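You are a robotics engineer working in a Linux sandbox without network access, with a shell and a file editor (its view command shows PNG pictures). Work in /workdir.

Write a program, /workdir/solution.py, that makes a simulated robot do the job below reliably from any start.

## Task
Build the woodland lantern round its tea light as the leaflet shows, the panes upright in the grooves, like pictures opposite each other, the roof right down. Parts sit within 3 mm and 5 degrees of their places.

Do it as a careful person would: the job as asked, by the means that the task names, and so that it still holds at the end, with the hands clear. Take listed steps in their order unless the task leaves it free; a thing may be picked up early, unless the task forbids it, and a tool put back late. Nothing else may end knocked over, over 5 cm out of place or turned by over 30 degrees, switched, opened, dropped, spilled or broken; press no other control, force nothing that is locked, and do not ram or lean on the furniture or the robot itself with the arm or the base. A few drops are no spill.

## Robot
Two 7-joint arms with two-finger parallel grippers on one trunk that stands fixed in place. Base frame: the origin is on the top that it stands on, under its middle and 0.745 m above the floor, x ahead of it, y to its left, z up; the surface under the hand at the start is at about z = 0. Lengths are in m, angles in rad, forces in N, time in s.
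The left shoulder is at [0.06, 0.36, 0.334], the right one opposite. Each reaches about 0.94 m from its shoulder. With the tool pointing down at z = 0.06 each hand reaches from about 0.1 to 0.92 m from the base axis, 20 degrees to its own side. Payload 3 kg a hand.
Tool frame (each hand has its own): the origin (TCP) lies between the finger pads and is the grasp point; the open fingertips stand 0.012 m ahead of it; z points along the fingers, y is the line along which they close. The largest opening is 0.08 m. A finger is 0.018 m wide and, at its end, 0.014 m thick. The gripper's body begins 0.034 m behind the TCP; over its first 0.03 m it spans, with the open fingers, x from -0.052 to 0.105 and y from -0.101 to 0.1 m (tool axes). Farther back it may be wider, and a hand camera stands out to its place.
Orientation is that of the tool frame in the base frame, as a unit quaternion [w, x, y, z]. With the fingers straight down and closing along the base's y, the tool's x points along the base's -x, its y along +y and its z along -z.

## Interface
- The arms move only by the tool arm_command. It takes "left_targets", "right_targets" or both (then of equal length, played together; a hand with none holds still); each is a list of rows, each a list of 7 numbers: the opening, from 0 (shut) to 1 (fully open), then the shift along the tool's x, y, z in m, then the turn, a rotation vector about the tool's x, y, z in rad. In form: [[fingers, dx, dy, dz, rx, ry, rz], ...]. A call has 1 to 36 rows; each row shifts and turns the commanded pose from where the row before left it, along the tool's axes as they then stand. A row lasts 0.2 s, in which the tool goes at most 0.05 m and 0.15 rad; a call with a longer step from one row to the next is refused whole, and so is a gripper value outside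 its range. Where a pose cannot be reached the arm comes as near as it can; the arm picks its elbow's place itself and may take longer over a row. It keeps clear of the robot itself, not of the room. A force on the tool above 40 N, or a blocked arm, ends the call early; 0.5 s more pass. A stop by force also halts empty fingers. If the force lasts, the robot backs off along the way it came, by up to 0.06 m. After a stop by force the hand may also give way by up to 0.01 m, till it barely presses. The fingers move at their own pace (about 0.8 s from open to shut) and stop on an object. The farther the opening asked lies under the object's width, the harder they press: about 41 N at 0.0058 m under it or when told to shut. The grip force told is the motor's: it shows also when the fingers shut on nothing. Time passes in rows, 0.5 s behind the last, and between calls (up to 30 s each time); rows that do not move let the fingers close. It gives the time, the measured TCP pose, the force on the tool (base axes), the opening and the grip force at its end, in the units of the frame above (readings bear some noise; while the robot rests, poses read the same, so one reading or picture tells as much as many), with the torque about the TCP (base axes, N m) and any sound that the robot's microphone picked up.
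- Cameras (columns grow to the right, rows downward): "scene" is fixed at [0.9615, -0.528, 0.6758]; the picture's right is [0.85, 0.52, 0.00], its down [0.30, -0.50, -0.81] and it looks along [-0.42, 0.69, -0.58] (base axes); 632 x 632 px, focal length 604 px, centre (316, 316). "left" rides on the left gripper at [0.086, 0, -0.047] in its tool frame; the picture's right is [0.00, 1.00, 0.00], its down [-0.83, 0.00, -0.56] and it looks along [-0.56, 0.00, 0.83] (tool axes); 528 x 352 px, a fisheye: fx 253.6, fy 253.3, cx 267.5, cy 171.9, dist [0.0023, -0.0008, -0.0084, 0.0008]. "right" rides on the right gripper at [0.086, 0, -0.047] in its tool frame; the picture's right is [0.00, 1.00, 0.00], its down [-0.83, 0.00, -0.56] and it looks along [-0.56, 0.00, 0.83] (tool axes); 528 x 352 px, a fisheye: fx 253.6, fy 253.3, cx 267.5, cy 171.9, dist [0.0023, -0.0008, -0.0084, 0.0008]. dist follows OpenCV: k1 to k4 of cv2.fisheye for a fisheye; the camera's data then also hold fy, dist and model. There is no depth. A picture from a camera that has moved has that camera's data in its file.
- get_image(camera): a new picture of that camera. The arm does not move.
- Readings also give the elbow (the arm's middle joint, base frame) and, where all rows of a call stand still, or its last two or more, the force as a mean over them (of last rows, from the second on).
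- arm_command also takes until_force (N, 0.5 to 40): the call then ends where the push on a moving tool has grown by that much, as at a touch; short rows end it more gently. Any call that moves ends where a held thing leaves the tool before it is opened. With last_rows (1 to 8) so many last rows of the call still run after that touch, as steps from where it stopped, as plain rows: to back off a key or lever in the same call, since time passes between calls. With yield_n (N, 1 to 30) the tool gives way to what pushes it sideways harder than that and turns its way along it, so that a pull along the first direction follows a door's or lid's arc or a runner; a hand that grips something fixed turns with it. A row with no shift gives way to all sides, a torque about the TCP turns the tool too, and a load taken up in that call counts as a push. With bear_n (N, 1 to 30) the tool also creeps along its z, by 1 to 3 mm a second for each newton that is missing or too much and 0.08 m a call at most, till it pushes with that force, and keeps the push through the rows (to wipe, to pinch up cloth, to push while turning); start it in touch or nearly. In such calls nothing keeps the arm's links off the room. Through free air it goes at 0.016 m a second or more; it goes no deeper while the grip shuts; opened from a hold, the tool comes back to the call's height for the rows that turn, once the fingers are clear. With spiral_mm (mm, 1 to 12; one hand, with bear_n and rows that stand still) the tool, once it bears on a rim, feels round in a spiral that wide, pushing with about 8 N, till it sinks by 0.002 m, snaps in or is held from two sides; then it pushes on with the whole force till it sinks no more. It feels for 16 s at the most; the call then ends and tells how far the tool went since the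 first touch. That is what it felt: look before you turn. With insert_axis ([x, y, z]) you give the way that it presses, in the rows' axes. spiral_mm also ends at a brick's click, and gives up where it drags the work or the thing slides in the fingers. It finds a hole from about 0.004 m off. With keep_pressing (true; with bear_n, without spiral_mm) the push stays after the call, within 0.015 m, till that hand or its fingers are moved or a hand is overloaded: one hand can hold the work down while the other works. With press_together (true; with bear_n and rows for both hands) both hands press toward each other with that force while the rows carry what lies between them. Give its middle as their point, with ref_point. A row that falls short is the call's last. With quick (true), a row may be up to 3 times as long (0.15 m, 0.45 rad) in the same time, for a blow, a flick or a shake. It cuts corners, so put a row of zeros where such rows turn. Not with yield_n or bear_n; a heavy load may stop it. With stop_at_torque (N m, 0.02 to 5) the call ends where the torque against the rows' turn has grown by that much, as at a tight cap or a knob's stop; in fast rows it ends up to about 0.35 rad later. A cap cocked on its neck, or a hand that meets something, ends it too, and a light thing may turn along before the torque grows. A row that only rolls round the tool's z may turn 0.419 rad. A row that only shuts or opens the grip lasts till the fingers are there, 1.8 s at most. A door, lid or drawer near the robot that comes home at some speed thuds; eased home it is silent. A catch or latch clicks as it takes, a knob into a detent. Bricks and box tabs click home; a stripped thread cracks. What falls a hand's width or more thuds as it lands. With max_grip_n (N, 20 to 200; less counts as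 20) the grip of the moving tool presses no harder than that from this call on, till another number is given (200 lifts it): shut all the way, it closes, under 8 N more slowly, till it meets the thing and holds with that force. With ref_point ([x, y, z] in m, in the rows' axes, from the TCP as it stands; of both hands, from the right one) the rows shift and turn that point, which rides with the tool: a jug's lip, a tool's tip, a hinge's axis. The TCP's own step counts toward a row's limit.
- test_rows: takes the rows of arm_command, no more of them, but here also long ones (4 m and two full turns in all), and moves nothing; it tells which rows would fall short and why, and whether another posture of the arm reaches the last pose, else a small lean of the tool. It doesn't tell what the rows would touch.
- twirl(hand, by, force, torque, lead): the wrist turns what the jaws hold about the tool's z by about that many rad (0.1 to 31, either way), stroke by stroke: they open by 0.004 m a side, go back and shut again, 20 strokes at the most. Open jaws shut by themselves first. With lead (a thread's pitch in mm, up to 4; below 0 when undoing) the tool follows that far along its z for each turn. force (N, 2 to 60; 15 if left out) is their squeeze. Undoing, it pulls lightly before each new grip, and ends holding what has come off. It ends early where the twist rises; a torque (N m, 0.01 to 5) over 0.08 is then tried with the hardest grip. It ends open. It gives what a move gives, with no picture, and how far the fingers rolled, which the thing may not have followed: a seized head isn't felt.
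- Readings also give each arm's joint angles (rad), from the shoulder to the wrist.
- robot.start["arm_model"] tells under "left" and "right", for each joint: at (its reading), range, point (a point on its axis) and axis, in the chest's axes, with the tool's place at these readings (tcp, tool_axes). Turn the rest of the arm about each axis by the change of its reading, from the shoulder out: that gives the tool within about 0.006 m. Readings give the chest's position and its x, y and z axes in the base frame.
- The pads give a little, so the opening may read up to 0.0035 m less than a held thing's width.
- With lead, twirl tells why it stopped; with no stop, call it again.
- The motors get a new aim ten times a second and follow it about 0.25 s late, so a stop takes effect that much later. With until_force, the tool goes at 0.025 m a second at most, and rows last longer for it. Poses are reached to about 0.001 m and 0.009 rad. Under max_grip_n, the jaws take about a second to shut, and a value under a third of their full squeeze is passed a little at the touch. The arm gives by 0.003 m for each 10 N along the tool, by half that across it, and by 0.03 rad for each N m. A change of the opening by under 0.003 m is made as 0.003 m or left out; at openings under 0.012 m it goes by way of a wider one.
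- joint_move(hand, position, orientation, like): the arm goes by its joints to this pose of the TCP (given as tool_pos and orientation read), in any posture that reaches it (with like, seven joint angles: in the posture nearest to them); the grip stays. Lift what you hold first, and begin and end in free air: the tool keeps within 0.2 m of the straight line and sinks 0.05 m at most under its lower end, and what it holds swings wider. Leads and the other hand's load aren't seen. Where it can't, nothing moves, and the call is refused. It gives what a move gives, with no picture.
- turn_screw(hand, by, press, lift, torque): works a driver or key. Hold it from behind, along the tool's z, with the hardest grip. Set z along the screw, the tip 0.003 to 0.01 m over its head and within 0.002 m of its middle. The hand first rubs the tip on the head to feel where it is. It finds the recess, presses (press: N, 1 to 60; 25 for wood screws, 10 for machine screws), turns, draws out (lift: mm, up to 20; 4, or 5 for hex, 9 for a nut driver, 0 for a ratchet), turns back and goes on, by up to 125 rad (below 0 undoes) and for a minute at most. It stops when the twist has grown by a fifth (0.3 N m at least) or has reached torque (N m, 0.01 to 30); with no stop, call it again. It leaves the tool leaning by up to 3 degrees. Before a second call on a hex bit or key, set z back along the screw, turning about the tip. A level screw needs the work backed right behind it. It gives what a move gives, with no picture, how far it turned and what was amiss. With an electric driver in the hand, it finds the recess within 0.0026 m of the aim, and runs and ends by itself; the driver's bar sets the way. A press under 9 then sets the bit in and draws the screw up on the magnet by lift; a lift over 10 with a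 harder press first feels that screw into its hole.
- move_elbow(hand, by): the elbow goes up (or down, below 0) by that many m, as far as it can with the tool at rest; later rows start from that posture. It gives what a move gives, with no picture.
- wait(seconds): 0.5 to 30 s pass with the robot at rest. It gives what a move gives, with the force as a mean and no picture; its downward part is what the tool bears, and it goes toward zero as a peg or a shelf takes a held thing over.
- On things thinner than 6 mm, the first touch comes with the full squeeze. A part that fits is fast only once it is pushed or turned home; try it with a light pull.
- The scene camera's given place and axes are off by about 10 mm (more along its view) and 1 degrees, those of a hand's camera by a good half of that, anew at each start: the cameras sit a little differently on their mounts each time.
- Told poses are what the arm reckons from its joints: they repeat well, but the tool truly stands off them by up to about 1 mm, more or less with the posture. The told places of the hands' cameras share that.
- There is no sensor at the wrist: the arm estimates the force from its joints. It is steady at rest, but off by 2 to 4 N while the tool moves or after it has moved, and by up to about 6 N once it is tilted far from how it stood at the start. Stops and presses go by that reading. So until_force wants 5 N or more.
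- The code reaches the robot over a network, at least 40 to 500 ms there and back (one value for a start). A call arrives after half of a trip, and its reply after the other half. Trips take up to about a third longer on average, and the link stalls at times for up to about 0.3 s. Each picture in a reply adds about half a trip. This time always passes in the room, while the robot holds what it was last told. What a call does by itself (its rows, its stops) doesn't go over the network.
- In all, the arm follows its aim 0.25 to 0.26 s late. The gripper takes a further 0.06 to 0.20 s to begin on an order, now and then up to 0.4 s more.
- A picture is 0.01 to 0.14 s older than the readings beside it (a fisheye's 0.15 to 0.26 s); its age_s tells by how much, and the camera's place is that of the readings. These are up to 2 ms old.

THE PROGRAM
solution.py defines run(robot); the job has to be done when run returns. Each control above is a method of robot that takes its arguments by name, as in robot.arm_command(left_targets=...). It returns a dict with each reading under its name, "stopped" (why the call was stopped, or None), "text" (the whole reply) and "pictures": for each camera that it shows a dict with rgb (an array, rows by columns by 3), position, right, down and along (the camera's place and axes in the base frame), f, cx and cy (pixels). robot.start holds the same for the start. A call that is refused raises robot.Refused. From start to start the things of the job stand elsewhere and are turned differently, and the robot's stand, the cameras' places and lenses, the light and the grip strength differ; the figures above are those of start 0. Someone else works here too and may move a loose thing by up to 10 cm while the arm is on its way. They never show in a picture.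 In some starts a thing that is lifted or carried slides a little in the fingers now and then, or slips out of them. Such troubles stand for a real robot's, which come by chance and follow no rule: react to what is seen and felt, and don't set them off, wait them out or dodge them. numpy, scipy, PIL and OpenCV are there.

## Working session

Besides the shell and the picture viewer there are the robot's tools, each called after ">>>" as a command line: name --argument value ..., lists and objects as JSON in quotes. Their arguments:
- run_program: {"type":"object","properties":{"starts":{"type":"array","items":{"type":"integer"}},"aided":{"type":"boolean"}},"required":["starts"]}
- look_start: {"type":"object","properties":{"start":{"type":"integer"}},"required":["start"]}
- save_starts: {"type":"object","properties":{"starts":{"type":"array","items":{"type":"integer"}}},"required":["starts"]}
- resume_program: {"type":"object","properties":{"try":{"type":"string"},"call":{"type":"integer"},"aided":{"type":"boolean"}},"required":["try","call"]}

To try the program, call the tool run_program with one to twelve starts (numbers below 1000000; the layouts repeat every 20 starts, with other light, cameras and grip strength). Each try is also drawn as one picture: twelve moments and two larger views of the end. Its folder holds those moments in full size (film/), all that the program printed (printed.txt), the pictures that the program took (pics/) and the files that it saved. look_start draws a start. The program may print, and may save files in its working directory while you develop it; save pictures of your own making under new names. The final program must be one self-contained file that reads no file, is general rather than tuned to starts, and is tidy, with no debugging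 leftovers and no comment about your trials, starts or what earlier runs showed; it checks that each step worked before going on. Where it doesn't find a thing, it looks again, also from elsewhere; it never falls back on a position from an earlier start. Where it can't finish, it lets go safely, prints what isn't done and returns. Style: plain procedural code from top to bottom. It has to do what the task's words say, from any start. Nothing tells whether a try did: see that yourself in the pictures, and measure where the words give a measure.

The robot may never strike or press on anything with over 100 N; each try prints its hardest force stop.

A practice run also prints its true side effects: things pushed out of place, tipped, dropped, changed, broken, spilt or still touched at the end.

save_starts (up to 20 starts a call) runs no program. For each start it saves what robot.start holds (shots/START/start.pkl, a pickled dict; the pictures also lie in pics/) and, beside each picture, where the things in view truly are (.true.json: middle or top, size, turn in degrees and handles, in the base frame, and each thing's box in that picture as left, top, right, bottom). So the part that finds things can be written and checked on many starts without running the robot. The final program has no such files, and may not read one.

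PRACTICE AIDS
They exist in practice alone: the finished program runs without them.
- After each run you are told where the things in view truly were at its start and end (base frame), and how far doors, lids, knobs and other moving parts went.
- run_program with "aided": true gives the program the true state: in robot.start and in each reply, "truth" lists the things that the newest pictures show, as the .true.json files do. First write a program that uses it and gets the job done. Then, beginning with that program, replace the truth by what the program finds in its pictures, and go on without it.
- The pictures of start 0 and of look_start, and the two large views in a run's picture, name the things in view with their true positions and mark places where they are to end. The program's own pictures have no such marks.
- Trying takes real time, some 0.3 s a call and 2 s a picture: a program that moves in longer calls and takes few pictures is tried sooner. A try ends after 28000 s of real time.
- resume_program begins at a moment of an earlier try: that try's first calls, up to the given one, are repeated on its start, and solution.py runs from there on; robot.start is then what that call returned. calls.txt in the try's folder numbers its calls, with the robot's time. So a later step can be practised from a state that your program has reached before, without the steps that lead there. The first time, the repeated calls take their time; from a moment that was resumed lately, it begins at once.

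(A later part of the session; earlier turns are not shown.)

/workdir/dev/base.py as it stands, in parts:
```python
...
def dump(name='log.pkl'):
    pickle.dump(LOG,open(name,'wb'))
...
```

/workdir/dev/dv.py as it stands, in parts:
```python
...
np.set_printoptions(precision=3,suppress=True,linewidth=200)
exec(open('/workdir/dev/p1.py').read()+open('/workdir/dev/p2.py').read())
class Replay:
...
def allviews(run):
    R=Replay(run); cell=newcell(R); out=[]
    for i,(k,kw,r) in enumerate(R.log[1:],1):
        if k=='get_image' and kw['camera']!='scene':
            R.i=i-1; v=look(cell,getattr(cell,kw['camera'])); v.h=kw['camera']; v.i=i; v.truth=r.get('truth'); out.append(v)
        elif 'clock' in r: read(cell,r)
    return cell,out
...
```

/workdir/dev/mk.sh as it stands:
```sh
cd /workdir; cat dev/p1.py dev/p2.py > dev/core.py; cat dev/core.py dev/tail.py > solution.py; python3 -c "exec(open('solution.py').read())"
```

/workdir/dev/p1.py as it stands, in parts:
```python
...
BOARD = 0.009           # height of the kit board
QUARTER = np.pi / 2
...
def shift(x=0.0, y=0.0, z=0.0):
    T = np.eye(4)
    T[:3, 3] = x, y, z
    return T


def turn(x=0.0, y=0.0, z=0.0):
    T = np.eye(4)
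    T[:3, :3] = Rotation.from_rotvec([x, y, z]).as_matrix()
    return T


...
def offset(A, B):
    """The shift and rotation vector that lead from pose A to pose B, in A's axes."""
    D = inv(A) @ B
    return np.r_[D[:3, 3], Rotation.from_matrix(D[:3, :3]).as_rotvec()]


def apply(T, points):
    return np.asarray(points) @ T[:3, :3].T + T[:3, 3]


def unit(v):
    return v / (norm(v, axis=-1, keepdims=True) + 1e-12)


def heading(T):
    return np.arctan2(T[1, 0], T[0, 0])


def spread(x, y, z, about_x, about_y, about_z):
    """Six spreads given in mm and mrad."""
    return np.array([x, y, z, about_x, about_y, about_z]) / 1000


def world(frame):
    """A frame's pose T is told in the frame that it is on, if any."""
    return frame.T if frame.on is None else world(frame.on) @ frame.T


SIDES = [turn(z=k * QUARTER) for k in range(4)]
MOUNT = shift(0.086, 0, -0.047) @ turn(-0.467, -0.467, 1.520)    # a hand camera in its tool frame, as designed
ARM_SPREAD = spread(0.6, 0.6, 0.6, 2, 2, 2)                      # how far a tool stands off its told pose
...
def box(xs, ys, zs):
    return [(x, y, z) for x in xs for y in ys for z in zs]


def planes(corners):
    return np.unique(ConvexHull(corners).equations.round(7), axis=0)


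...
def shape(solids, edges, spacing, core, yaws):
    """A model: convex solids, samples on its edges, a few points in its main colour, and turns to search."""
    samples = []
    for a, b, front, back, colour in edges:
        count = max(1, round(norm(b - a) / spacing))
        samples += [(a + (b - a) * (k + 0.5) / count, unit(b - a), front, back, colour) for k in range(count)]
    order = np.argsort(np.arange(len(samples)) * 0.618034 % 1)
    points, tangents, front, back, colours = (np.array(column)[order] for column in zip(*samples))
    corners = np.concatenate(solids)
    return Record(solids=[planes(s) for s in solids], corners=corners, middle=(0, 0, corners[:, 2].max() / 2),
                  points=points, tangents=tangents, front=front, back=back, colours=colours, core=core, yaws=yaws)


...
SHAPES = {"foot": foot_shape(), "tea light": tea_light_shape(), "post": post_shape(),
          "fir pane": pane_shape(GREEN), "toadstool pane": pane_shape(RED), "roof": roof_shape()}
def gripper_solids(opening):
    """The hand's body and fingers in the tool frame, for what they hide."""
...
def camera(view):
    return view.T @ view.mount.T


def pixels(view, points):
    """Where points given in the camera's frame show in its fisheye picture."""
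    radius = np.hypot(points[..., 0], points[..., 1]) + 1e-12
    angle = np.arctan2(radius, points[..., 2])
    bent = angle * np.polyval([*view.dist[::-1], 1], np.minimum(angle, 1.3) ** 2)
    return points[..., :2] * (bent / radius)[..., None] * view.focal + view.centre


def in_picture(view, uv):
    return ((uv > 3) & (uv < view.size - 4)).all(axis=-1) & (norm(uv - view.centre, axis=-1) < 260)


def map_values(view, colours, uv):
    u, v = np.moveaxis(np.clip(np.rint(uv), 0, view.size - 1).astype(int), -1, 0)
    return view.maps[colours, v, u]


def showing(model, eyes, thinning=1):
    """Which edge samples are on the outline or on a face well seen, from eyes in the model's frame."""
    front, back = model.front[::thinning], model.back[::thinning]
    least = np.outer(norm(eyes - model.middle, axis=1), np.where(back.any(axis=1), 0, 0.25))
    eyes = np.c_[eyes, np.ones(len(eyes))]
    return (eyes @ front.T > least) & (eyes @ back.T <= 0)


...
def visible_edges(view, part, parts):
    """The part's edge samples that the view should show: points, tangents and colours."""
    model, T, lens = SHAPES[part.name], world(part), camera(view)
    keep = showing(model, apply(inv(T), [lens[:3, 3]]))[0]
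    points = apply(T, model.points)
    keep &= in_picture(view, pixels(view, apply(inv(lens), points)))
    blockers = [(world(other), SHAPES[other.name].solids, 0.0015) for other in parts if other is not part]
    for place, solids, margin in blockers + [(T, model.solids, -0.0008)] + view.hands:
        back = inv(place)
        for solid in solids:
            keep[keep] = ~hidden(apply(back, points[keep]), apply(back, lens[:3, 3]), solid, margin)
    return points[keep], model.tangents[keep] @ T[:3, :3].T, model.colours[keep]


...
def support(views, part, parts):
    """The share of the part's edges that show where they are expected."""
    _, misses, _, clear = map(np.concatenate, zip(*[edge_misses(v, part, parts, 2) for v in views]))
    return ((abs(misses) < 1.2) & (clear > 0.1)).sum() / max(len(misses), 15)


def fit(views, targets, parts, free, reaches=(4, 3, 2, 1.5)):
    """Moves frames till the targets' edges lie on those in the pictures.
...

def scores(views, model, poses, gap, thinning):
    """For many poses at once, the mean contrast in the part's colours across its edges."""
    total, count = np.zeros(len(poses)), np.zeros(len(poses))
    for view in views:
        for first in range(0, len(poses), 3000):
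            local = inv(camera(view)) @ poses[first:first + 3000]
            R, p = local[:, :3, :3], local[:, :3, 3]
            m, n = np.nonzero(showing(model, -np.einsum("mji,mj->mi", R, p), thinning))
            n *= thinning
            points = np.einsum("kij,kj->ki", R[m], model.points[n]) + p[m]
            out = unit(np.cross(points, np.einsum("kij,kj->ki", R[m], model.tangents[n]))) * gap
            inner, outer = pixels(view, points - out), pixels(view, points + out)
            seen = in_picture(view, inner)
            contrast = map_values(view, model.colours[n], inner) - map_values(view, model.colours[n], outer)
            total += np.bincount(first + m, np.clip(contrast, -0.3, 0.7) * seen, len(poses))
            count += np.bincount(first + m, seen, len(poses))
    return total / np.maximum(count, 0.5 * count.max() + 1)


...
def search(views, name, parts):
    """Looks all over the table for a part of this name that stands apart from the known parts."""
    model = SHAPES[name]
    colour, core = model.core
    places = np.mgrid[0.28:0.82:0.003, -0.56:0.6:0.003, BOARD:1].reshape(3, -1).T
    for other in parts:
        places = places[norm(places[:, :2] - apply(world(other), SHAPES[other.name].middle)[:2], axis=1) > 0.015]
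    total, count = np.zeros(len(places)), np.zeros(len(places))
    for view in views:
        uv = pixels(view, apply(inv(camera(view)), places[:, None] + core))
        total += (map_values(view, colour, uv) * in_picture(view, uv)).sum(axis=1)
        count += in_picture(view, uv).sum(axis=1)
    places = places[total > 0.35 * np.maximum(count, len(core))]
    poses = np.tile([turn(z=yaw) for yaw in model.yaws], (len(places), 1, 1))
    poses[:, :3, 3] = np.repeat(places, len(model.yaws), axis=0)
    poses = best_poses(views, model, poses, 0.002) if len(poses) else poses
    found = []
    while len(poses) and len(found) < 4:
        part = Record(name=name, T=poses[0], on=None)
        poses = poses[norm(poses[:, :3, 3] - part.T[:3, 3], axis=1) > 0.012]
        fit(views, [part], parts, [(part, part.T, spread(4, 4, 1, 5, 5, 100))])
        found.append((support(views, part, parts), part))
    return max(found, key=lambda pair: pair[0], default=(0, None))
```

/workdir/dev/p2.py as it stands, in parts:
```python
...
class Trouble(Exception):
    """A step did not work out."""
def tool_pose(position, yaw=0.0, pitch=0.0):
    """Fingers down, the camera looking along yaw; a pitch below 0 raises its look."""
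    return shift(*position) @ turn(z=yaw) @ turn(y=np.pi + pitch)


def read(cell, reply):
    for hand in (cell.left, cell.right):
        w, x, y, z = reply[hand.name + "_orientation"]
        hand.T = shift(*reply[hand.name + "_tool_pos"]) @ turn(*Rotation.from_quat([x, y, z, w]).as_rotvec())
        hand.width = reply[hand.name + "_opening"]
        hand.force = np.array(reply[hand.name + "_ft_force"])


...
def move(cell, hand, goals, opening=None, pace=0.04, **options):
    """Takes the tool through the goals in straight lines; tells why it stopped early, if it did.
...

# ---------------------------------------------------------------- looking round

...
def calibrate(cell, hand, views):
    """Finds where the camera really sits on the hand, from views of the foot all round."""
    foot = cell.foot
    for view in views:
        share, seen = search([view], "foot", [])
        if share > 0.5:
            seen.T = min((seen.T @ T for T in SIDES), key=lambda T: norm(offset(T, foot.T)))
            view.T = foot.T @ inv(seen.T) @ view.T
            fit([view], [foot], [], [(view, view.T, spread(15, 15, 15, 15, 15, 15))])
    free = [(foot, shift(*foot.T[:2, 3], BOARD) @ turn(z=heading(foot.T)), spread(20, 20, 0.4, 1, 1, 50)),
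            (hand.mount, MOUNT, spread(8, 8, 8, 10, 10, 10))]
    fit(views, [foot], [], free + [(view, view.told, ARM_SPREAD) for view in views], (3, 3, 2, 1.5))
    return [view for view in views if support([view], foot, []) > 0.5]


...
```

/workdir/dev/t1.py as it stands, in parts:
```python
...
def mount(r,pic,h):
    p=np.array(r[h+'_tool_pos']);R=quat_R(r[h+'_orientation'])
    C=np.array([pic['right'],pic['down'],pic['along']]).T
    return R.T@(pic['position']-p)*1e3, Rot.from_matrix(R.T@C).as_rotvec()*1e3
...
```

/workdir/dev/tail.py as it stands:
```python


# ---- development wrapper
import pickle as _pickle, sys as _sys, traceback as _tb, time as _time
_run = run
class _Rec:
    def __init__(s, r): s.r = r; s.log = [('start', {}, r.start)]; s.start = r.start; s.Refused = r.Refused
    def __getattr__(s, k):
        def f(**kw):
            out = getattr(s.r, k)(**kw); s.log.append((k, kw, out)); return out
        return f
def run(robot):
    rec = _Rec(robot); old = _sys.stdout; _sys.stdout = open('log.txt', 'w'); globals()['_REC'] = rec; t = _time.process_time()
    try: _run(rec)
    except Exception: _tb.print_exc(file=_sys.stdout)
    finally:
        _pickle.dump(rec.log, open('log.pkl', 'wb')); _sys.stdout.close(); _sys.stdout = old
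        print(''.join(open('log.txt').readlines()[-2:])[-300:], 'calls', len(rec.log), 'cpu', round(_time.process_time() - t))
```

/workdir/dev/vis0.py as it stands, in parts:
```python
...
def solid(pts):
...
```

View /workdir/pics/a.png

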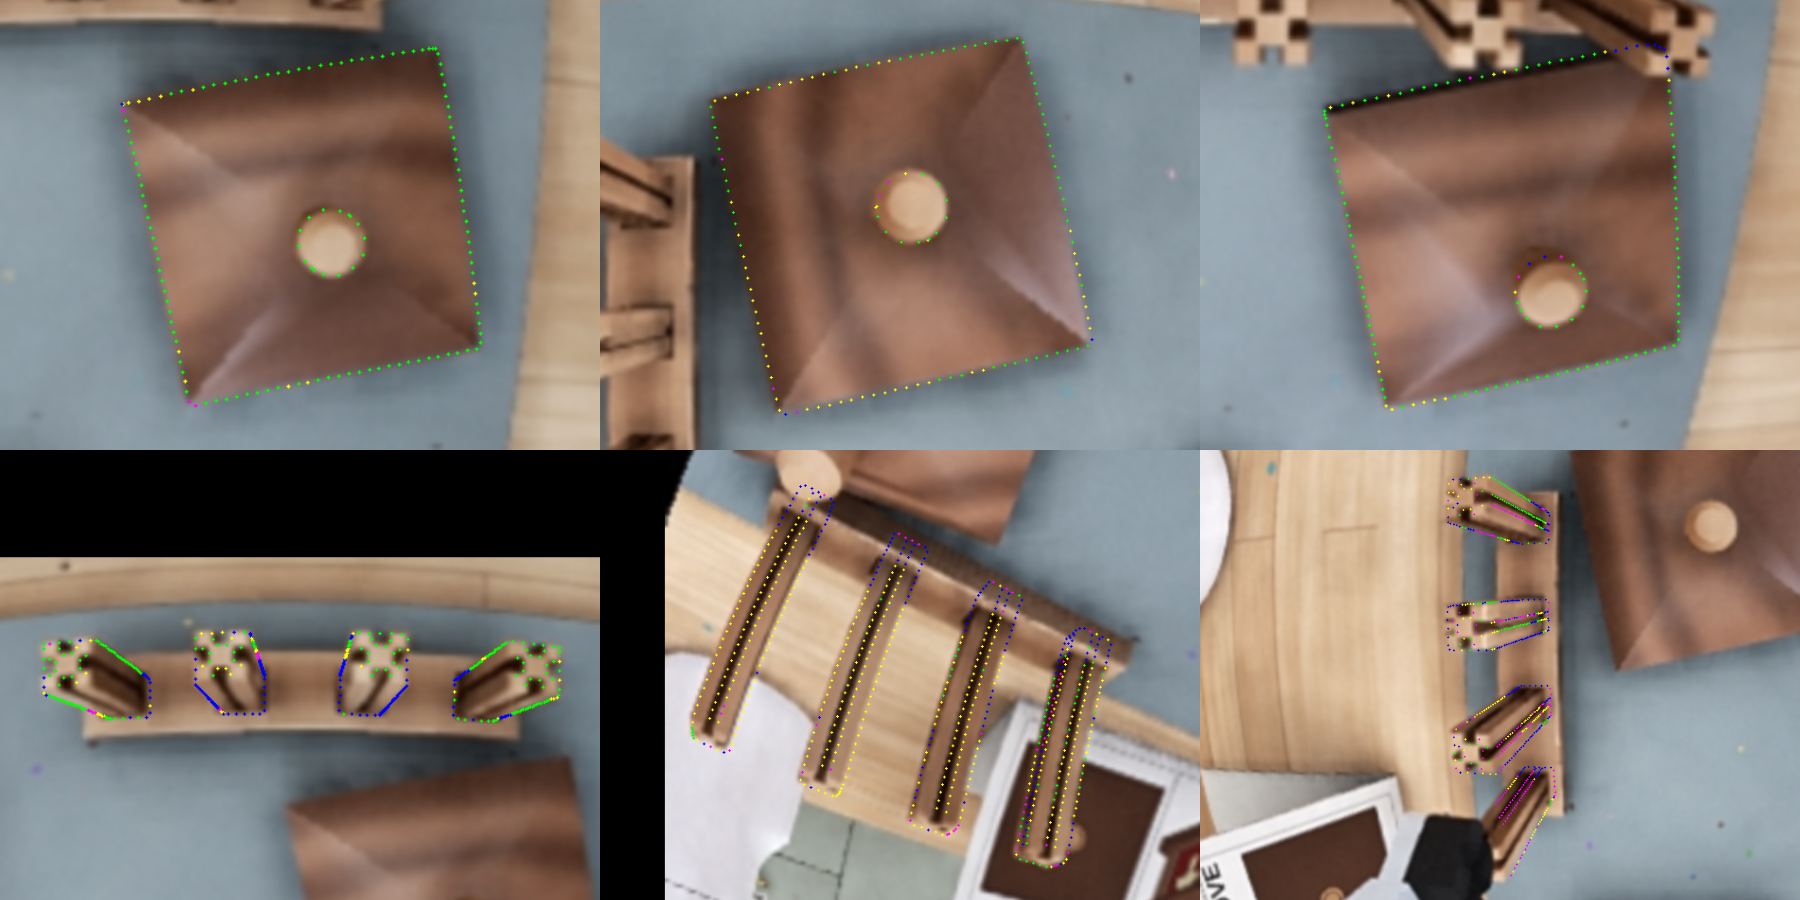

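```bash
cd /workdir; python3 - <<'E'
s=open('dev/p1.py').read()
s=s.replace('''def showing(model, eyes, thinning=1):
    """Which edge samples are on the outline or on a face well seen, from eyes in the model's frame."""
    front, back = model.front[::thinning], model.back[::thinning]
''','''def showing(model, eyes, count=None):
    """Which edge samples are on the outline or on a face well seen, from eyes in the model's frame."""
    front, back = model.front[:count], model.back[:count]
''')
s=s.replace("core=core, yaws=yaws)","core=core, yaws=yaws,\n                  spacing=spacing)")
s=s.replace('''    points = apply(T, model.points)
    keep &= in_picture(view, pixels(view, apply(inv(lens), points)))
''','''    points, tangents = apply(T, model.points), model.tangents @ T[:3, :3].T
    uv, next_uv = (pixels(view, apply(inv(lens), p)) for p in (points, points + tangents * model.spacing))
    keep &= in_picture(view, uv) & (norm(next_uv - uv, axis=1) > np.linspace(0.3, 3, len(uv)))
''').replace("return points[keep], model.tangents[keep] @ T[:3, :3].T, model.colours[keep]","return points[keep], tangents[keep], model.colours[keep]")
a=s.index('def scores')
s=s[:a]+'''def scores(views, model, poses, samples):
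    """For many poses at once, the mean contrast in the part's colours across its edges."""
    total, count = np.zeros(len(poses)), np.zeros(len(poses))
    for view in views:
        for first in range(0, len(poses), 3000):
            local = inv(camera(view)) @ poses[first:first + 3000]
            R, p = local[:, :3, :3], local[:, :3, 3]
            m, n = np.nonzero(showing(model, -np.einsum("mji,mj->mi", R, p), samples))
            points = np.einsum("kij,kj->ki", R[m], model.points[n]) + p[m]
            out = np.cross(unit(points), np.einsum("kij,kj->ki", R[m], model.tangents[n]))
            inner, outer = (pixels(view, points + unit(out) * gap) for gap in (-0.002, 0.002))
            weight = in_picture(view, inner) * norm(out, axis=1) / norm(points, axis=1)
            contrast = map_values(view, model.colours[n], inner) - map_values(view, model.colours[n], outer)
            total += np.bincount(first + m, np.clip(contrast, -0.3, 0.7) * weight, len(poses))
            count += np.bincount(first + m, weight, len(poses))
    return total / np.maximum(count, 0.4 * count.max() + 1)


def best_poses(views, model, poses):
    """The likeliest of many poses, best first: quick ratings thin them out for a full one."""
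    for keep, share in ((5000, 0.1), (1000, 0.3), (1000, 1)):
        if len(poses) > keep or share == 1:
            poses = poses[np.argsort(-scores(views, model, poses, int(share * len(model.points))))[:keep]]
    return poses


def search(views, name, parts, count=1):
    """Looks all over the table for parts of this name that stand apart from the known parts."""
    model = SHAPES[name]
    colour, core = model.core
    places = np.mgrid[0.28:0.82:0.003, -0.56:0.6:0.003, BOARD:1].reshape(3, -1).T
    for other in parts:
        inside = apply(inv(world(other)), places)[:, :2]
        room = SHAPES[other.name].corners[:, :2].max(axis=0) + model.corners[:, 1].max() * 0.8
        places = places[(abs(inside) > room).any(axis=1)]
    total, seen = np.zeros(len(places)), np.zeros(len(places))
    for view in views:
        uv = pixels(view, apply(inv(camera(view)), places[:, None] + core))
        total += (map_values(view, colour, uv) * in_picture(view, uv)).sum(axis=1)
        seen += in_picture(view, uv).sum(axis=1)
    places = places[total > 0.35 * np.maximum(seen, len(core) * len(views) / 2)]
    poses = np.tile([turn(z=yaw) for yaw in model.yaws], (len(places), 1, 1))
    poses[:, :3, 3] = np.repeat(places, len(model.yaws), axis=0)
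    poses = best_poses(views, model, poses) if len(poses) else poses
    found = []
    while len(poses) and len(found) < count + 2:
        part = Record(name=name, T=poses[0], on=None, seat=None)
        poses = poses[norm(poses[:, :3, 3] - part.T[:3, 3], axis=1) > 0.022]
        fit(views, [part], parts, [(part, part.T, spread(4, 4, 1, 5, 5, 100))])
        part.share = support(views, part, parts + found)
        if part.share > 0.3:
            found.append(part)
    return sorted(found, key=lambda part: -part.share)[:count]
'''
open('dev/p1.py','w').write(s)
s=open('dev/p2.py').read()
s=s.replace('''        share, seen = search([view], "foot", [])
        if share > 0.5:
''','''        for seen in search([view], "foot", []):
''')
open('dev/p2.py','w').write(s)
E
cat > dev/z.py <<'E'
exec(open('dev/dv.py').read())
NAMES={'electric tea light':'tea light','grooved post':'post','lantern roof':'roof','lantern foot':'foot'}
for run in sorted(glob.glob('runs/009*')):
    cell,V=allviews(run[5:]); t=time.time()
    TR={}
    for v in V:
        for x in v.truth: TR[(NAMES.get(x['name'],x['name']),*x['centre'])]=x['yaw']
    cell.foot,=search(V[:1],'foot',[]); good=[]
    for h in (cell.left,cell.right):
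        vs=[v for v in V if v.h==h.name]; g=calibrate(cell,h,vs); good+=g
    parts=[cell.foot]; out=[]; t1=time.time()
    for n,c in [('roof',1),('tea light',1),('fir pane',2),('toadstool pane',2),('post',4)]:
      vs=[V[i] for i in (0,1,5,7,11,13)]
      for j,p in enumerate(search(vs,n,list(parts),c+1)):
        k=min((k for k in TR if k[0]==n),key=lambda k:norm(np.array(k[1:3])-p.T[:2,3]))
        e=(p.T[:2,3]-k[1:3])*1e3
        out.append(f'{n[:3]}{"" if j<c else "X"} {p.share:.2f} ({e[0]:.0f},{e[1]:.0f},{(np.degrees(heading(p.T))-TR[k]+45)%90-45:.0f})')
        if j<c: parts.append(p)
    print(len(good),' '.join(out),round(t1-t),round(time.time()-t1))
E
python3 dev/z.py
```

```text
14 roo 0.89 (1,0,0) rooX 0.32 (-259,-269,-1) tea 0.80 (0,0,-6) teaX 0.45 (-51,581,-7) fir 0.74 (-0,-1,0) fir 0.65 (1,-1,0) toa 0.77 (0,-2,0) toa 0.64 (-1,-0,-2) pos 0.72 (-0,0,0) pos 0.65 (-0,0,-2) pos 0.56 (0,0,-0) pos 0.56 (-0,0,-1) 25 17
7 fir 0.57 (-1,-1,0) fir 0.47 (-2,-2,3) toa 0.71 (-1,-2,-0) toa 0.55 (-3,-0,-1) 28 16
14 roo 0.92 (0,1,0) rooX 0.31 (-91,-8,-8) tea 0.80 (-0,1,-34) teaX 0.38 (64,375,-35) fir 0.71 (-0,-0,0) fir 0.52 (0,-1,1) toa 0.86 (0,-1,0) toa 0.77 (-0,-0,1) pos 0.73 (-0,1,1) pos 0.59 (-1,0,-1) pos 0.54 (-0,0,5) pos 0.49 (-0,1,2) posX 0.38 (19,2,2) 27 16
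14 roo 0.88 (0,2,-0) rooX 0.66 (-2,-0,-0) tea 0.82 (0,1,12) fir 0.67 (-0,0,0) fir 0.63 (1,0,1) toa 0.90 (0,-0,0) toa 0.73 (0,1,0) pos 0.69 (-1,1,0) pos 0.60 (-1,1,-2) pos 0.55 (-0,1,1) pos 0.49 (-1,1,5) posX 0.35 (20,1,5) 27 14
14 roo 0.84 (-1,-0,-1) tea 0.80 (-0,-0,-10) teaX 0.32 (-16,-756,-10) fir 0.73 (-1,-1,1) fir 0.52 (0,-1,2) firX 0.49 (-0,3,0) toa 0.84 (-0,-2,0) toa 0.67 (-1,-0,-0) pos 0.76 (-0,1,1) pos 0.63 (-1,0,2) pos 0.56 (-0,1,0) pos 0.44 (22,2,2) posX 0.37 (3,-0,12) 23 14
14 roo 0.87 (-0,0,0) rooX 0.34 (-70,-10,30) tea 0.74 (0,0,42) teaX 0.38 (53,-622,42) fir 0.63 (-0,-0,0) fir 0.62 (-1,-1,0) toa 0.79 (-0,-1,-0) toa 0.67 (-1,-0,-0) pos 0.73 (0,0,0) pos 0.62 (-0,-0,2) pos 0.60 (-0,0,1) pos 0.56 (0,-0,5) posX 0.39 (22,1,1) 23 16
```

```bash
cd /workdir; python3 - <<'E'
s=open('dev/p1.py').read()
s=s.replace('def search(views, name, parts, count=1):\n    """Looks all over the table for parts of this name that stand apart from the known parts."""','def search(views, name, parts, count=1, near=None):\n    """Looks over the table, or near a point, for parts of this name other than the known parts."""')
s=s.replace('''    for other in parts:
        inside =''','''    if near is not None:
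        places = places[norm(places[:, :2] - near[:2], axis=1) < 0.045]
    for other in parts:
        inside =''')
s=s.replace('''        fit(views, [part], parts, [(part, part.T, spread(4, 4, 1, 5, 5, 100))])
        part.share = support(views, part, parts + found)
        if part.share > 0.3:
            found.append(part)
''','''        close = sorted(views, key=lambda view: norm(camera(view)[:3, 3] - part.T[:3, 3]))[:4]
        fit(close, [part], parts + found, [(part, part.T, spread(4, 4, 1, 5, 5, 100))])
        part.share = support(close, part, parts + found)
        if part.share > 0.35 and all(norm(part.T[:3, 3] - other.T[:3, 3]) > 0.015 for other in found):
            found.append(part)
''').replace('''    while len(poses) and len(found) < count + 2:
        part =''','''    for _ in range(2 * count + 2):
        if not len(poses):
            break
        part =''').replace('axis=1) > 0.022]','axis=1) > 0.012]')
open('dev/p1.py','w').write(s)
s=open('dev/p2.py').read()
s=s.replace('for seen in search([view], "foot", []):','for seen in search([view], "foot", [], near=foot.T[:3, 3]):')
open('dev/p2.py','w').write(s)
E
sed -i 's/(0,1,5,7,11,13)/(0,1,5,6,7,11,12,13)/; s/print(len(good)/print(round(cell.foot.share,2),len(good)/' dev/z.py; python3 dev/z.py
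```

```text
0.97 14 roo 0.93 (1,1,0) tea 0.78 (0,1,-7) fir 0.82 (-0,-1,0) fir 0.62 (1,-1,0) toa 0.72 (-0,-2,0) toa 0.72 (-0,-0,-0) pos 0.77 (-0,0,0) pos 0.70 (0,0,-1) pos 0.69 (-0,0,-0) pos 0.62 (0,0,-0) 6 16
0.76 14 roo 0.91 (-0,1,0) tea 0.72 (0,1,-33) fir 0.74 (-1,-1,0) fir 0.53 (-1,-2,0) toa 0.82 (-2,-1,-1) toa 0.70 (-1,-1,-0) pos 0.74 (-1,0,1) pos 0.69 (-0,0,1) pos 0.65 (-0,0,0) pos 0.52 (-0,0,0) 6 16
0.92 14 roo 0.95 (-0,0,0) tea 0.75 (0,1,-35) fir 0.69 (-1,-0,0) fir 0.58 (-0,-1,0) toa 0.77 (-0,-1,0) toa 0.76 (-1,-0,0) pos 0.77 (-0,1,1) pos 0.67 (-1,0,1) pos 0.66 (-0,0,5) pos 0.65 (-1,1,1) 7 15
0.99 14 roo 0.90 (-1,1,-0) tea 0.74 (0,1,12) fir 0.69 (-0,0,0) fir 0.68 (1,0,0) toa 0.79 (-0,1,0) toa 0.78 (0,-0,0) pos 0.78 (-1,1,0) pos 0.68 (-1,1,1) pos 0.63 (-1,1,0) pos 0.57 (-1,1,4) 6 15
0.9 14 roo 0.88 (-1,0,-1) tea 0.75 (0,-0,-10) fir 0.73 (-0,-1,0) fir 0.61 (0,-1,0) toa 0.84 (-0,-1,0) toa 0.77 (-0,-0,0) pos 0.81 (-0,1,1) pos 0.66 (-1,1,2) pos 0.65 (-1,0,1) pos 0.65 (-0,0,4) 6 14
0.91 14 roo 0.90 (-1,0,0) tea 0.74 (1,1,43) fir 0.73 (-0,-0,0) fir 0.66 (-0,-1,0) toa 0.90 (-0,-1,-0) toa 0.79 (-0,-1,-0) pos 0.78 (0,0,0) pos 0.71 (-0,0,0) pos 0.71 (-1,-0,1) pos 0.65 (0,-0,5) 7 16
```

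```bash
cd /workdir; python3 - <<'E'
s=open('dev/p2.py').read()
a=s.index('# ---------------------------------------------------------------- looking round')
s=s[:a]+'''def partner(cell, hand):
    return cell.right if hand is cell.left else cell.left


def raised(T, height):
    return shift(z=height) @ T


def obstacles(cell, apart_from):
    """Points on all that stands on the table: the known parts and the leaflet."""
    return np.concatenate([cell.leaflet] + [apply(world(part), SHAPES[part.name].points)
                                            for part in cell.parts if part is not apart_from])


def clearance(points, tool, opening):
    """The least distance of the gripper, with its camera, from the points."""
    local = apply(inv(tool), points)
    solids = gripper_solids(opening) + [planes(box((-0.052, 0.105), (-0.04, 0.04), (-0.1, -0.034)))]
    return min((local @ solid[:, :3].T + solid[:, 3]).max(axis=1).min() for solid in solids)


def travel(cell, hand, goal, part=None, opening=None):
    """Goes to the goal over whatever stands in the way, with room for a carried part to slide."""
    points = obstacles(cell, part)[len(cell.leaflet):]
    way = goal[:2, 3] - hand.aim[:2, 3]
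    flat = points[:, :2] - hand.aim[:2, 3]
    apart = norm(flat - np.outer(np.clip(flat @ way / (way @ way + 1e-9), 0, 1), way), axis=1)
    margins = [(0.16, -0.015), (0.07, 0.03)]
    if part is not None:
        corners = apply(goal @ part.T, SHAPES[part.name].corners) - goal[:3, 3]
        margins.append((norm(corners[:, :2], axis=1).max() + 0.015, 0.028 - corners[:, 2].min()))
    height = max(points[apart < radius, 2].max(initial=BOARD) + above for radius, above in margins)
    over = [raised(T, max(0, height - T[2, 3])) for T in (hand.aim, goal)]
    stopped = move(cell, hand, over + [goal], opening)
    correct_aim(hand, stopped)
    return stopped


def correct_aim(hand, stopped):
    """In free air the tool stands where it is commanded, so a clear difference is an error in hand.aim."""
    error = hand.T[:3, 3] - hand.aim[:3, 3]
    if not stopped and 0.0012 < norm(error) < 0.02:
        hand.aim = shift(*error) @ hand.aim


# ---------------------------------------------------------------- looking round

def resting_pose(cell, hand):
    return tool_pose((0.48, cell.middle[1] + hand.side * 0.28, 0.31), 0, 0.2)


def watching_pose(cell, hand):
    return tool_pose(cell.foot.T[:3, 3] + (0.13, hand.side * 0.17, 0.17), -hand.side * 2.22, -0.55)


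def survey_poses(cell, hand):
    """Where a hand sees its half of the board from: aslant, from above and from behind."""
    return [watching_pose(cell, hand),
            tool_pose(cell.middle + (0, hand.side * 0.2, 0.2), -hand.side * QUARTER, 0.5),
            tool_pose(cell.middle + (-0.03, hand.side * 0.2, 0.22), 0, 0.2)]


def tour(cell, hand, goals):
    views = []
    for goal in goals:
        travel(cell, hand, goal)
        views.append(look(cell, hand))
    return views


def find_foot(cell):
    """Finds the foot roughly, with cameras that are not yet calibrated."""
    for nudge in ((0, 0, 0), (-0.05, 0, 0.04), (0.08, 0, 0)):
        for hand in (cell.left, cell.right):
            move(cell, hand, [shift(*nudge) @ resting_pose(cell, hand)])
        views = [look(cell, hand) for hand in (cell.left, cell.right)]
        feet = [foot for view in views for foot in search([view], "foot", []) if foot.share > 0.72]
        if feet:
            return max(feet, key=lambda foot: foot.share)
    raise Trouble("the foot was not found")


def level(T):
    return shift(*T[:2, 3], BOARD) @ turn(z=heading(T))


def calibrate(cell, hand):
    """Finds where the camera really sits on the hand, from views of the foot all round."""
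    foot = cell.foot
    centre = foot.T[:3, 3]
    around = [tool_pose(centre + (0, 0, 0.16), hand.side * 0.7), tool_pose(centre + (0.02, 0, 0.15)),
              tool_pose(centre + (0, 0, 0.16), -hand.side * QUARTER)]
    views = tour(cell, hand, around + survey_poses(cell, hand) + [resting_pose(cell, hand)])
    good = []
    for view in views:
        for seen in search([view], "foot", [], near=centre):
            seen.T = min((seen.T @ T for T in SIDES), key=lambda T: norm(offset(T, foot.T)))
            view.T = foot.T @ inv(seen.T) @ view.T
            fit([view], [foot], [], [(view, view.T, spread(15, 15, 15, 15, 15, 15))])
            good.append(view)
    if len(good) < 5:
        raise Trouble("the foot was not seen well enough to calibrate the cameras")
    free = [(foot, level(foot.T), spread(20, 20, 0.4, 1, 1, 50)), (hand.mount, MOUNT, spread(8, 8, 8, 10, 10, 10))]
    fit(good, [foot], [], free + [(view, view.told, ARM_SPREAD) for view in good], (3, 3, 2, 1.5))
    note("cal", hand.name, len(good), offset(MOUNT, hand.mount.T) * 1e3, foot.T[:3, 3] * 1e3)
    return views[3:]


def take_stock(cell, views):
    """Looks for all parts that are not built in yet."""
    cell.parts = [part for part in cell.parts if part is cell.foot or part.on is cell.foot]
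    for name, count in KIT.items():
        count -= sum(part.name == name for part in cell.parts)
        if count:
            cell.parts += search(views, name, cell.parts, count)
    note("stock", *[f"{p.name[:4]} {p.share:.2f} {(world(p)[:2, 3] * 1e3).round()}" for p in cell.parts if p.on is None])


def survey(cell):
    views = []
    for hand in (cell.left, cell.right):
        travel(cell, hand, resting_pose(cell, hand), opening=0.08)
    for hand in (cell.left, cell.right):
        views += tour(cell, hand, survey_poses(cell, hand) + [resting_pose(cell, hand)])
    take_stock(cell, views)


# ---------------------------------------------------------------- building

KIT = {"roof": 1, "tea light": 1, "fir pane": 2, "toadstool pane": 2, "post": 4}

# grasp: height of the grip on the part; width: what the jaws then read; opening: jaws on the way in and out;
# turns: how many ways round it looks the same; lead: how far above its seat it meets the lantern;
# slack: how near its line it has to be there
PANE = Record(grasp=0.066, width=0.003, opening=0.022, turns=2, lead=0.086, slack=0.0005, squeeze=200)
HANDLING = {"tea light": Record(grasp=0.021, width=0.0365, opening=0.058, turns=24, lead=0.007, slack=0.0009, squeeze=20),
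            "post": Record(grasp=0.084, width=0.016, opening=0.028, turns=4, lead=0.014, slack=0.0006, squeeze=200),
            "fir pane": PANE, "toadstool pane": PANE,
            "roof": Record(grasp=0.047, width=0.021, opening=0.044, turns=4, lead=0.007, slack=0.001, squeeze=200)}

# the leaflet's steps, with each part's seat in the foot's frame
STEPS = ([("tea light", shift(z=0.013))]
         + [("post", shift(x, y, 0.006)) for y in (0.04, -0.04) for x in (0.04, -0.04)]
         + [("fir pane", shift(x, 0, 0.02) @ turn(z=QUARTER)) for x in (-0.04, 0.04)]
         + [("toadstool pane", shift(0, y, 0.02)) for y in (-0.04, 0.04)]
         + [("roof", shift(z=0.099))])


def ways_round(part, T):
    count = HANDLING[part.name].turns
    return [T @ turn(z=2 * np.pi * k / count) for k in range(count)]


def awkwardness(hand, yaw):
    """How far a heading of the hand is from its most comfortable one."""
    return abs((yaw + hand.side * 0.6 + np.pi) % (2 * np.pi) - np.pi)


def grasp_pose(part, T):
    return T @ shift(z=HANDLING[part.name].grasp) @ turn(y=np.pi)


def still_there(cell, hand, part):
    """Takes a close look at a standing part and brings its pose up to date."""
    view = look(cell, hand)
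    fit([view], [part], cell.parts, [(part, part.T, spread(2, 2, 0.3, 5, 5, 40))], (6, 4, 3, 2, 1.5))
    share = support([view], part, cell.parts)
    note("  look", round(share, 2), part.T[:3, 3] * 1e3, draw=([view], [part], cell.parts))
    return share > 0.45


def pick(cell, hand, part):
    how = HANDLING[part.name]
    others = obstacles(cell, part)
    part.T = max((T for T in ways_round(part, level(part.T)) if awkwardness(hand, heading(T)) < 1.7),
                 key=lambda T: min(clearance(others, grasp_pose(part, T), how.opening), 0.008)
                 - 0.002 * awkwardness(hand, heading(T)))
    travel(cell, hand, raised(grasp_pose(part, part.T), 0.05), opening=how.opening)
    if not still_there(cell, hand, part):
        raise Trouble("it is not where it was seen")
    grasp = grasp_pose(part, level(part.T))
    move(cell, hand, [raised(grasp, 0.035)])
    if move(cell, hand, [grasp], until_force=10):
        raise Trouble("the fingers met something on the way down")
    move(cell, hand, [hand.aim], 0, max_grip_n=how.squeeze)
    note("  grip", hand.width, offset(grasp, hand.T) * 1e3)
    if abs(hand.width - how.width) > 0.002:
        raise Trouble("the grip missed it")
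    part.T = inv(hand.T) @ part.T
    part.T = shift(part.T[0, 3], 0, part.T[2, 3]) @ turn(y=np.pi)
    part.on = hand
    if move(cell, hand, [raised(hand.aim, 0.02)], pace=0.01) or hand.width < how.width - 0.002:
        raise Trouble("it slipped from the fingers")


def gauge(cell, hand, part):
    """Measures the foot, its posts and the part with both cameras, in the working arm's reckoning."""
    foot, watcher = cell.foot, partner(cell, hand)
    own, side = views = [look(cell, hand), look(cell, watcher)]
    posts = [post for post in cell.parts if post.name == "post" and post.on is foot and post is not part]
    free = [(foot, level(foot.T), spread(3, 3, 0.7, 2, 2, 20)), (side, side.told, spread(1.5, 1.5, 1.5, 3, 3, 3))]
    free += [(post, post.seat, spread(0.4, 0.4, 0.2, 15, 15, 20)) for post in posts]
    fit(views, [foot] + posts, cell.parts, free, (5, 4, 3))
    if support(views, foot, cell.parts) < 0.5:
        raise Trouble("the foot is not where it was")
    loose = spread(2, 0.7, 3, 6, 40, 6) if part.on is hand else spread(2, 2, 3, 30, 30, 30)
    fit(views, [part], cell.parts, [(part, part.T, loose)], (5, 4, 3, 2))
    if part.on is hand:
        follow_slide(cell, views, part, loose)
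    fit(views, [foot, part] + posts, cell.parts, free + [(part, part.T, loose)], (2, 1.5, 1.5))
    shares = [support([view], p, cell.parts) for p in (foot, part) for view in views]
    note("  gauge", np.round(shares, 2), "seat", offset(foot.T @ part.seat, world(part)) * 1e3,
         *(["hand", offset(inv(grasp_pose(part, np.eye(4))), part.T) * 1e3] if part.on is hand else []),
         draw=(views, [foot, part] + posts, cell.parts))
    return support(views, part, cell.parts)


def follow_slide(cell, views, part, loose):
    """Tries whether the pictures fit better if the part has slid or swivelled between the fingers."""
    upright = inv(grasp_pose(part, np.eye(4)))
    swivels = [turn(y=angle) @ upright for angle in np.arange(-0.6, 0.61, 0.025)]
    slides = [shift(x, 0, z) for x in np.arange(-0.008, 0.009, 0.002) for z in np.arange(-0.012, 0.034, 0.002)]
    poses = (np.array(slides)[:, None] @ np.array(swivels)).reshape(-1, 4, 4)
    tracked, share = part.T, support(views, part, cell.parts)
    part.T = inv(part.on.T) @ best_poses(views, SHAPES[part.name], part.on.T @ poses)[0]
    fit(views, [part], cell.parts, [(part, part.T, loose)], (4, 3, 2))
    if support(views, part, cell.parts) < share + 0.05:
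        part.T = tracked


def mouth(cell, part):
    """Where the part has to be when it meets the lantern; panes and roof go by the posts' tops."""
    T = raised(level(cell.foot.T) @ part.seat, HANDLING[part.name].lead + cell.foot.T[2, 3] - BOARD)
    tops = [apply(inv(T) @ world(post), (0, 0, 0.1)) for post in cell.parts
            if post.name == "post" and post.on is cell.foot and part.seat[2, 3] > 0.015]
    tops = np.array([top[:2] for top in tops if norm(top[:2]) < 0.07])
    if len(tops):
        square = np.round(tops / 0.04) * 0.04
        twist = (square[:, 0] * tops[:, 1] - square[:, 1] * tops[:, 0]).sum() / (square ** 2).sum()
        T = T @ shift(*tops.mean(axis=0)) @ turn(z=twist)
    return T


def misalignment(cell, part):
    """How far the part's lower corners are, sideways, from where they have to enter."""
    corners = SHAPES[part.name].corners
    corners = corners[corners[:, 2] == 0]
    errors = (apply(inv(mouth(cell, part)) @ world(part), corners) - corners)[:, :2]
    return abs(errors.mean(axis=0)).max() if part.name == "tea light" else abs(errors).max()


def hold_on(cell, hand, part, stopped=None):
    if hand.width < HANDLING[part.name].width - 0.0025:
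        raise Trouble("it slipped from the fingers")


def line_up(cell, hand, part):
    """Brings the part just over its mouth, looking and correcting till it is on its line."""
    how = HANDLING[part.name]
    for attempt in range(6):
        goal = raised(mouth(cell, part), 0.004) @ inv(part.T)
        if attempt:
            goal = goal @ inv(hand.T) @ hand.aim
        stopped = move(cell, hand, [goal], until_force=8)
        hold_on(cell, hand, part)
        if gauge(cell, hand, part) < 0.4:
            raise Trouble("it is not seen in the hand")
        note("  line", stopped, round(misalignment(cell, part) * 1e3, 2))
        if misalignment(cell, part) < how.slack:
            return


def height_over_seat(cell, part):
    return offset(cell.foot.T @ part.seat, world(part))[2]


def seated(cell, part):
    error = offset(cell.foot.T @ part.seat, world(part))
    return norm(error[:2]) < 0.003 and error[2] < 0.0015 and norm(error[3:5]) < 0.07


def lower(cell, hand, part, depth, force):
    """Lowers the part by depth at most, ending at a touch."""
    stopped = move(cell, hand, [raised(hand.aim, -depth)], pace=0.004, until_force=force)
    note("  lower", round(depth * 1e3, 1), stopped and stopped[:60], hand.force, hand.T[:3, 3] * 1e3)
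    hold_on(cell, hand, part)
    return stopped


def enter(cell, hand, part):
    """Tries the first few millimetres, and tells whether the part really went in."""
    how = HANDLING[part.name]
    depth = min(how.lead + 0.002, 0.007) if part.name != "post" else how.lead + 0.002
    lower(cell, hand, part, height_over_seat(cell, part) - how.lead + depth, 8)
    gauge(cell, hand, part)
    corners = SHAPES[part.name].corners
    inside = apply(inv(mouth(cell, part)) @ world(part), corners[corners[:, 2] == 0])
    note("  enter", inside[:, 2].max() * 1e3, round(misalignment(cell, part) * 1e3, 2))
    return inside[:, 2].max() < -0.003 and misalignment(cell, part) < 0.003


def set_in(cell, hand, part, seat):
    how = HANDLING[part.name]
    part.seat = min(ways_round(part, seat), key=lambda T: awkwardness(hand, heading(cell.foot.T @ T)))
    travel(cell, hand, raised(mouth(cell, part), 0.028) @ inv(part.T), part)
    hold_on(cell, hand, part)
    gauge(cell, hand, part)
    for _ in range(5):
        line_up(cell, hand, part)
        if enter(cell, hand, part):
            break
        move(cell, hand, [raised(hand.aim, 0.012)], pace=0.01)
        gauge(cell, hand, part)
    else:
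        raise Trouble("it does not go in")
    for force in (8, 12, 16, 20):
        if height_over_seat(cell, part) < 0.0015:
            break
        lower(cell, hand, part, height_over_seat(cell, part) + 0.002, force)
        if height_over_seat(cell, part) < 0.0015:
            gauge(cell, hand, part)
    part.T, part.on = inv(cell.foot.T) @ world(part), cell.foot
    move(cell, hand, [hand.aim], min(how.opening, how.width + 0.014))
    correct_aim(hand, move(cell, hand, [raised(hand.aim, 0.05)], pace=0.02))
    if gauge(cell, hand, part) < 0.4 or not seated(cell, part):
        note("NOT SEATED")


def build_in(cell, name, seat):
    for attempt in range(3):
        spare = [part for part in cell.parts if part.name == name and part.on is None]
        if not spare:
            survey(cell)
            continue
        part = min(spare, key=lambda part: norm(part.T[:2, 3] - cell.foot.T[:2, 3]))
        hand = cell.left if part.T[1, 3] > cell.foot.T[1, 3] else cell.right
        note(name, hand.name)
        watcher = partner(cell, hand)
        if norm(offset(watcher.aim, watching_pose(cell, watcher))) > 0.02:
            travel(cell, watcher, watching_pose(cell, watcher), opening=0.08)
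        try:
            pick(cell, hand, part)
        except Trouble as trouble:
            note("TROUBLE", trouble)
            move(cell, hand, [hand.aim], HANDLING[name].opening)
            survey(cell)
            continue
        set_in(cell, hand, part, seat)
        return
    raise Trouble(f"the {name} could not be picked up")


def run(robot):
    left, right = (Record(name=name, side=side, on=None, opening=0.08, gain=np.ones(3), mount=Record(T=MOUNT, on=None))
                   for name, side in (("left", 1), ("right", -1)))
    cell = Record(robot=robot, left=left, right=right, middle=np.array([0.5, 0, BOARD]))
    read(cell, robot.start)
    left.aim, right.aim = left.T, right.T
    cell.foot = find_foot(cell)
    cell.foot.T = level(min((cell.foot.T @ T for T in SIDES), key=lambda T: abs(heading(T))))
    cell.parts, cell.middle = [cell.foot], cell.foot.T[:3, 3]
    cell.leaflet = cell.middle + [(-0.13 - 0.5 * z, y, z) for y in np.arange(-0.35, 0.3, 0.02) for z in np.arange(0, 0.27, 0.02)]
    travel(cell, right, resting_pose(cell, right))
    take_stock(cell, calibrate(cell, left) + calibrate(cell, right))
    for name, seat in STEPS:
        build_in(cell, name, seat)
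    for hand in (left, right):
        travel(cell, hand, resting_pose(cell, hand))
    note("done")
'''
open('dev/p2.py','w').write(s)
s=open('dev/tail.py').read()
s=s.replace("_run = run\n","""_run = run
DRAWN = {}
def note(*a, draw=None):
    print('%3d' % len(_REC.log), *[np.array2string(x, precision=2 if abs(x).max() <= 1 else 1, suppress_small=True, max_line_width=200).replace('  ', ' ').replace('  ', ' ').replace('[ ', '[') if isinstance(x, np.ndarray) else x for x in a], flush=True)
    if draw:
        views, targets, parts = draw
        idx = {id(p): i for i, p in enumerate(parts)}
        DRAWN[len(_REC.log)] = ([(v.index, v.T, v.mount.T) for v in views], [(t.name, world(t)) for t in targets], [(p.name, world(p)) for p in parts if not any(p is t for t in targets)])
_look = look
def look(cell, hand):
    v = _look(cell, hand); v.index = len(_REC.log) - 1; return v
""").replace("_pickle.dump(rec.log,","_pickle.dump(DRAWN, open('drawn.pkl', 'wb')); _pickle.dump(rec.log,")
open('dev/tail.py','w').write(s)
E
sh dev/mk.sh
```

```text
(no output)
```

>>> run_program --starts '[6]' --aided true

```text
start 6: the program ran to its end; ended at 414 s after 339 calls; force stops 0; side effects: none; picture: runs/010_start6/film.png
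truly, at the start (base frame, m): electric tea light middle [0.68, 0.186, 0.028], turned 48.0 degrees; grooved post middle [0.46, 0.246, 0.059], turned 90.0 degrees; grooved post middle [0.46, 0.292, 0.059], turned 90.0 degrees; grooved post middle [0.46, 0.338, 0.059], turned 90.0 degrees; grooved post middle [0.46, 0.384, 0.059], turned 90.0 degrees; fir pane middle [0.465, -0.065, 0.05], turned 90.0 degrees; toadstool pane middle [0.465, -0.17, 0.05], turned 90.0 degrees; toadstool pane middle [0.56, -0.065, 0.05], turned 90.0 degrees; fir pane middle [0.56, -0.17, 0.05], turned 90.0 degrees; lantern roof middle [0.573, 0.351, 0.036], turned -30.0 degrees; lantern foot middle [0.54, 0.1, 0.019], turned 90.0 degrees; lantern kit board middle [0.575, 0.1, 0.012], turned 90.0 degrees; lantern leaflet middle [0.279, 0.064, 0.133], turned 92.0 degrees
truly, at the end (base frame, m): grooved post middle [0.579, 0.141, 0.065], turned -179.0 degrees; grooved post middle [0.499, 0.14, 0.065], turned -179.0 degrees; grooved post middle [0.581, 0.061, 0.065], turned -179.0 degrees; grooved post middle [0.5, 0.06, 0.065], turned 91.0 degrees; fir pane middle [0.5, 0.1, 0.07], turned 91.0 degrees; toadstool pane middle [0.54, 0.061, 0.07], turned 1.0 degrees; fir pane middle [0.58, 0.102, 0.07], turned 91.0 degrees; lantern roof middle [0.54, 0.1, 0.135], turned 1.0 degrees; lantern leaflet middle [0.279, 0.064, 0.133], turned 92.0 degrees; lantern foot middle [0.54, 0.101, 0.019], turned 91.0 degrees; lantern kit board middle [0.575, 0.1, 0.012], turned 90.0 degrees
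338   gauge [1. 1. 0.76 0.57] seat [-0.1 -0.3 -0.2 -11. 3.3 2.7]
340 done
 calls 340 cpu 58
```

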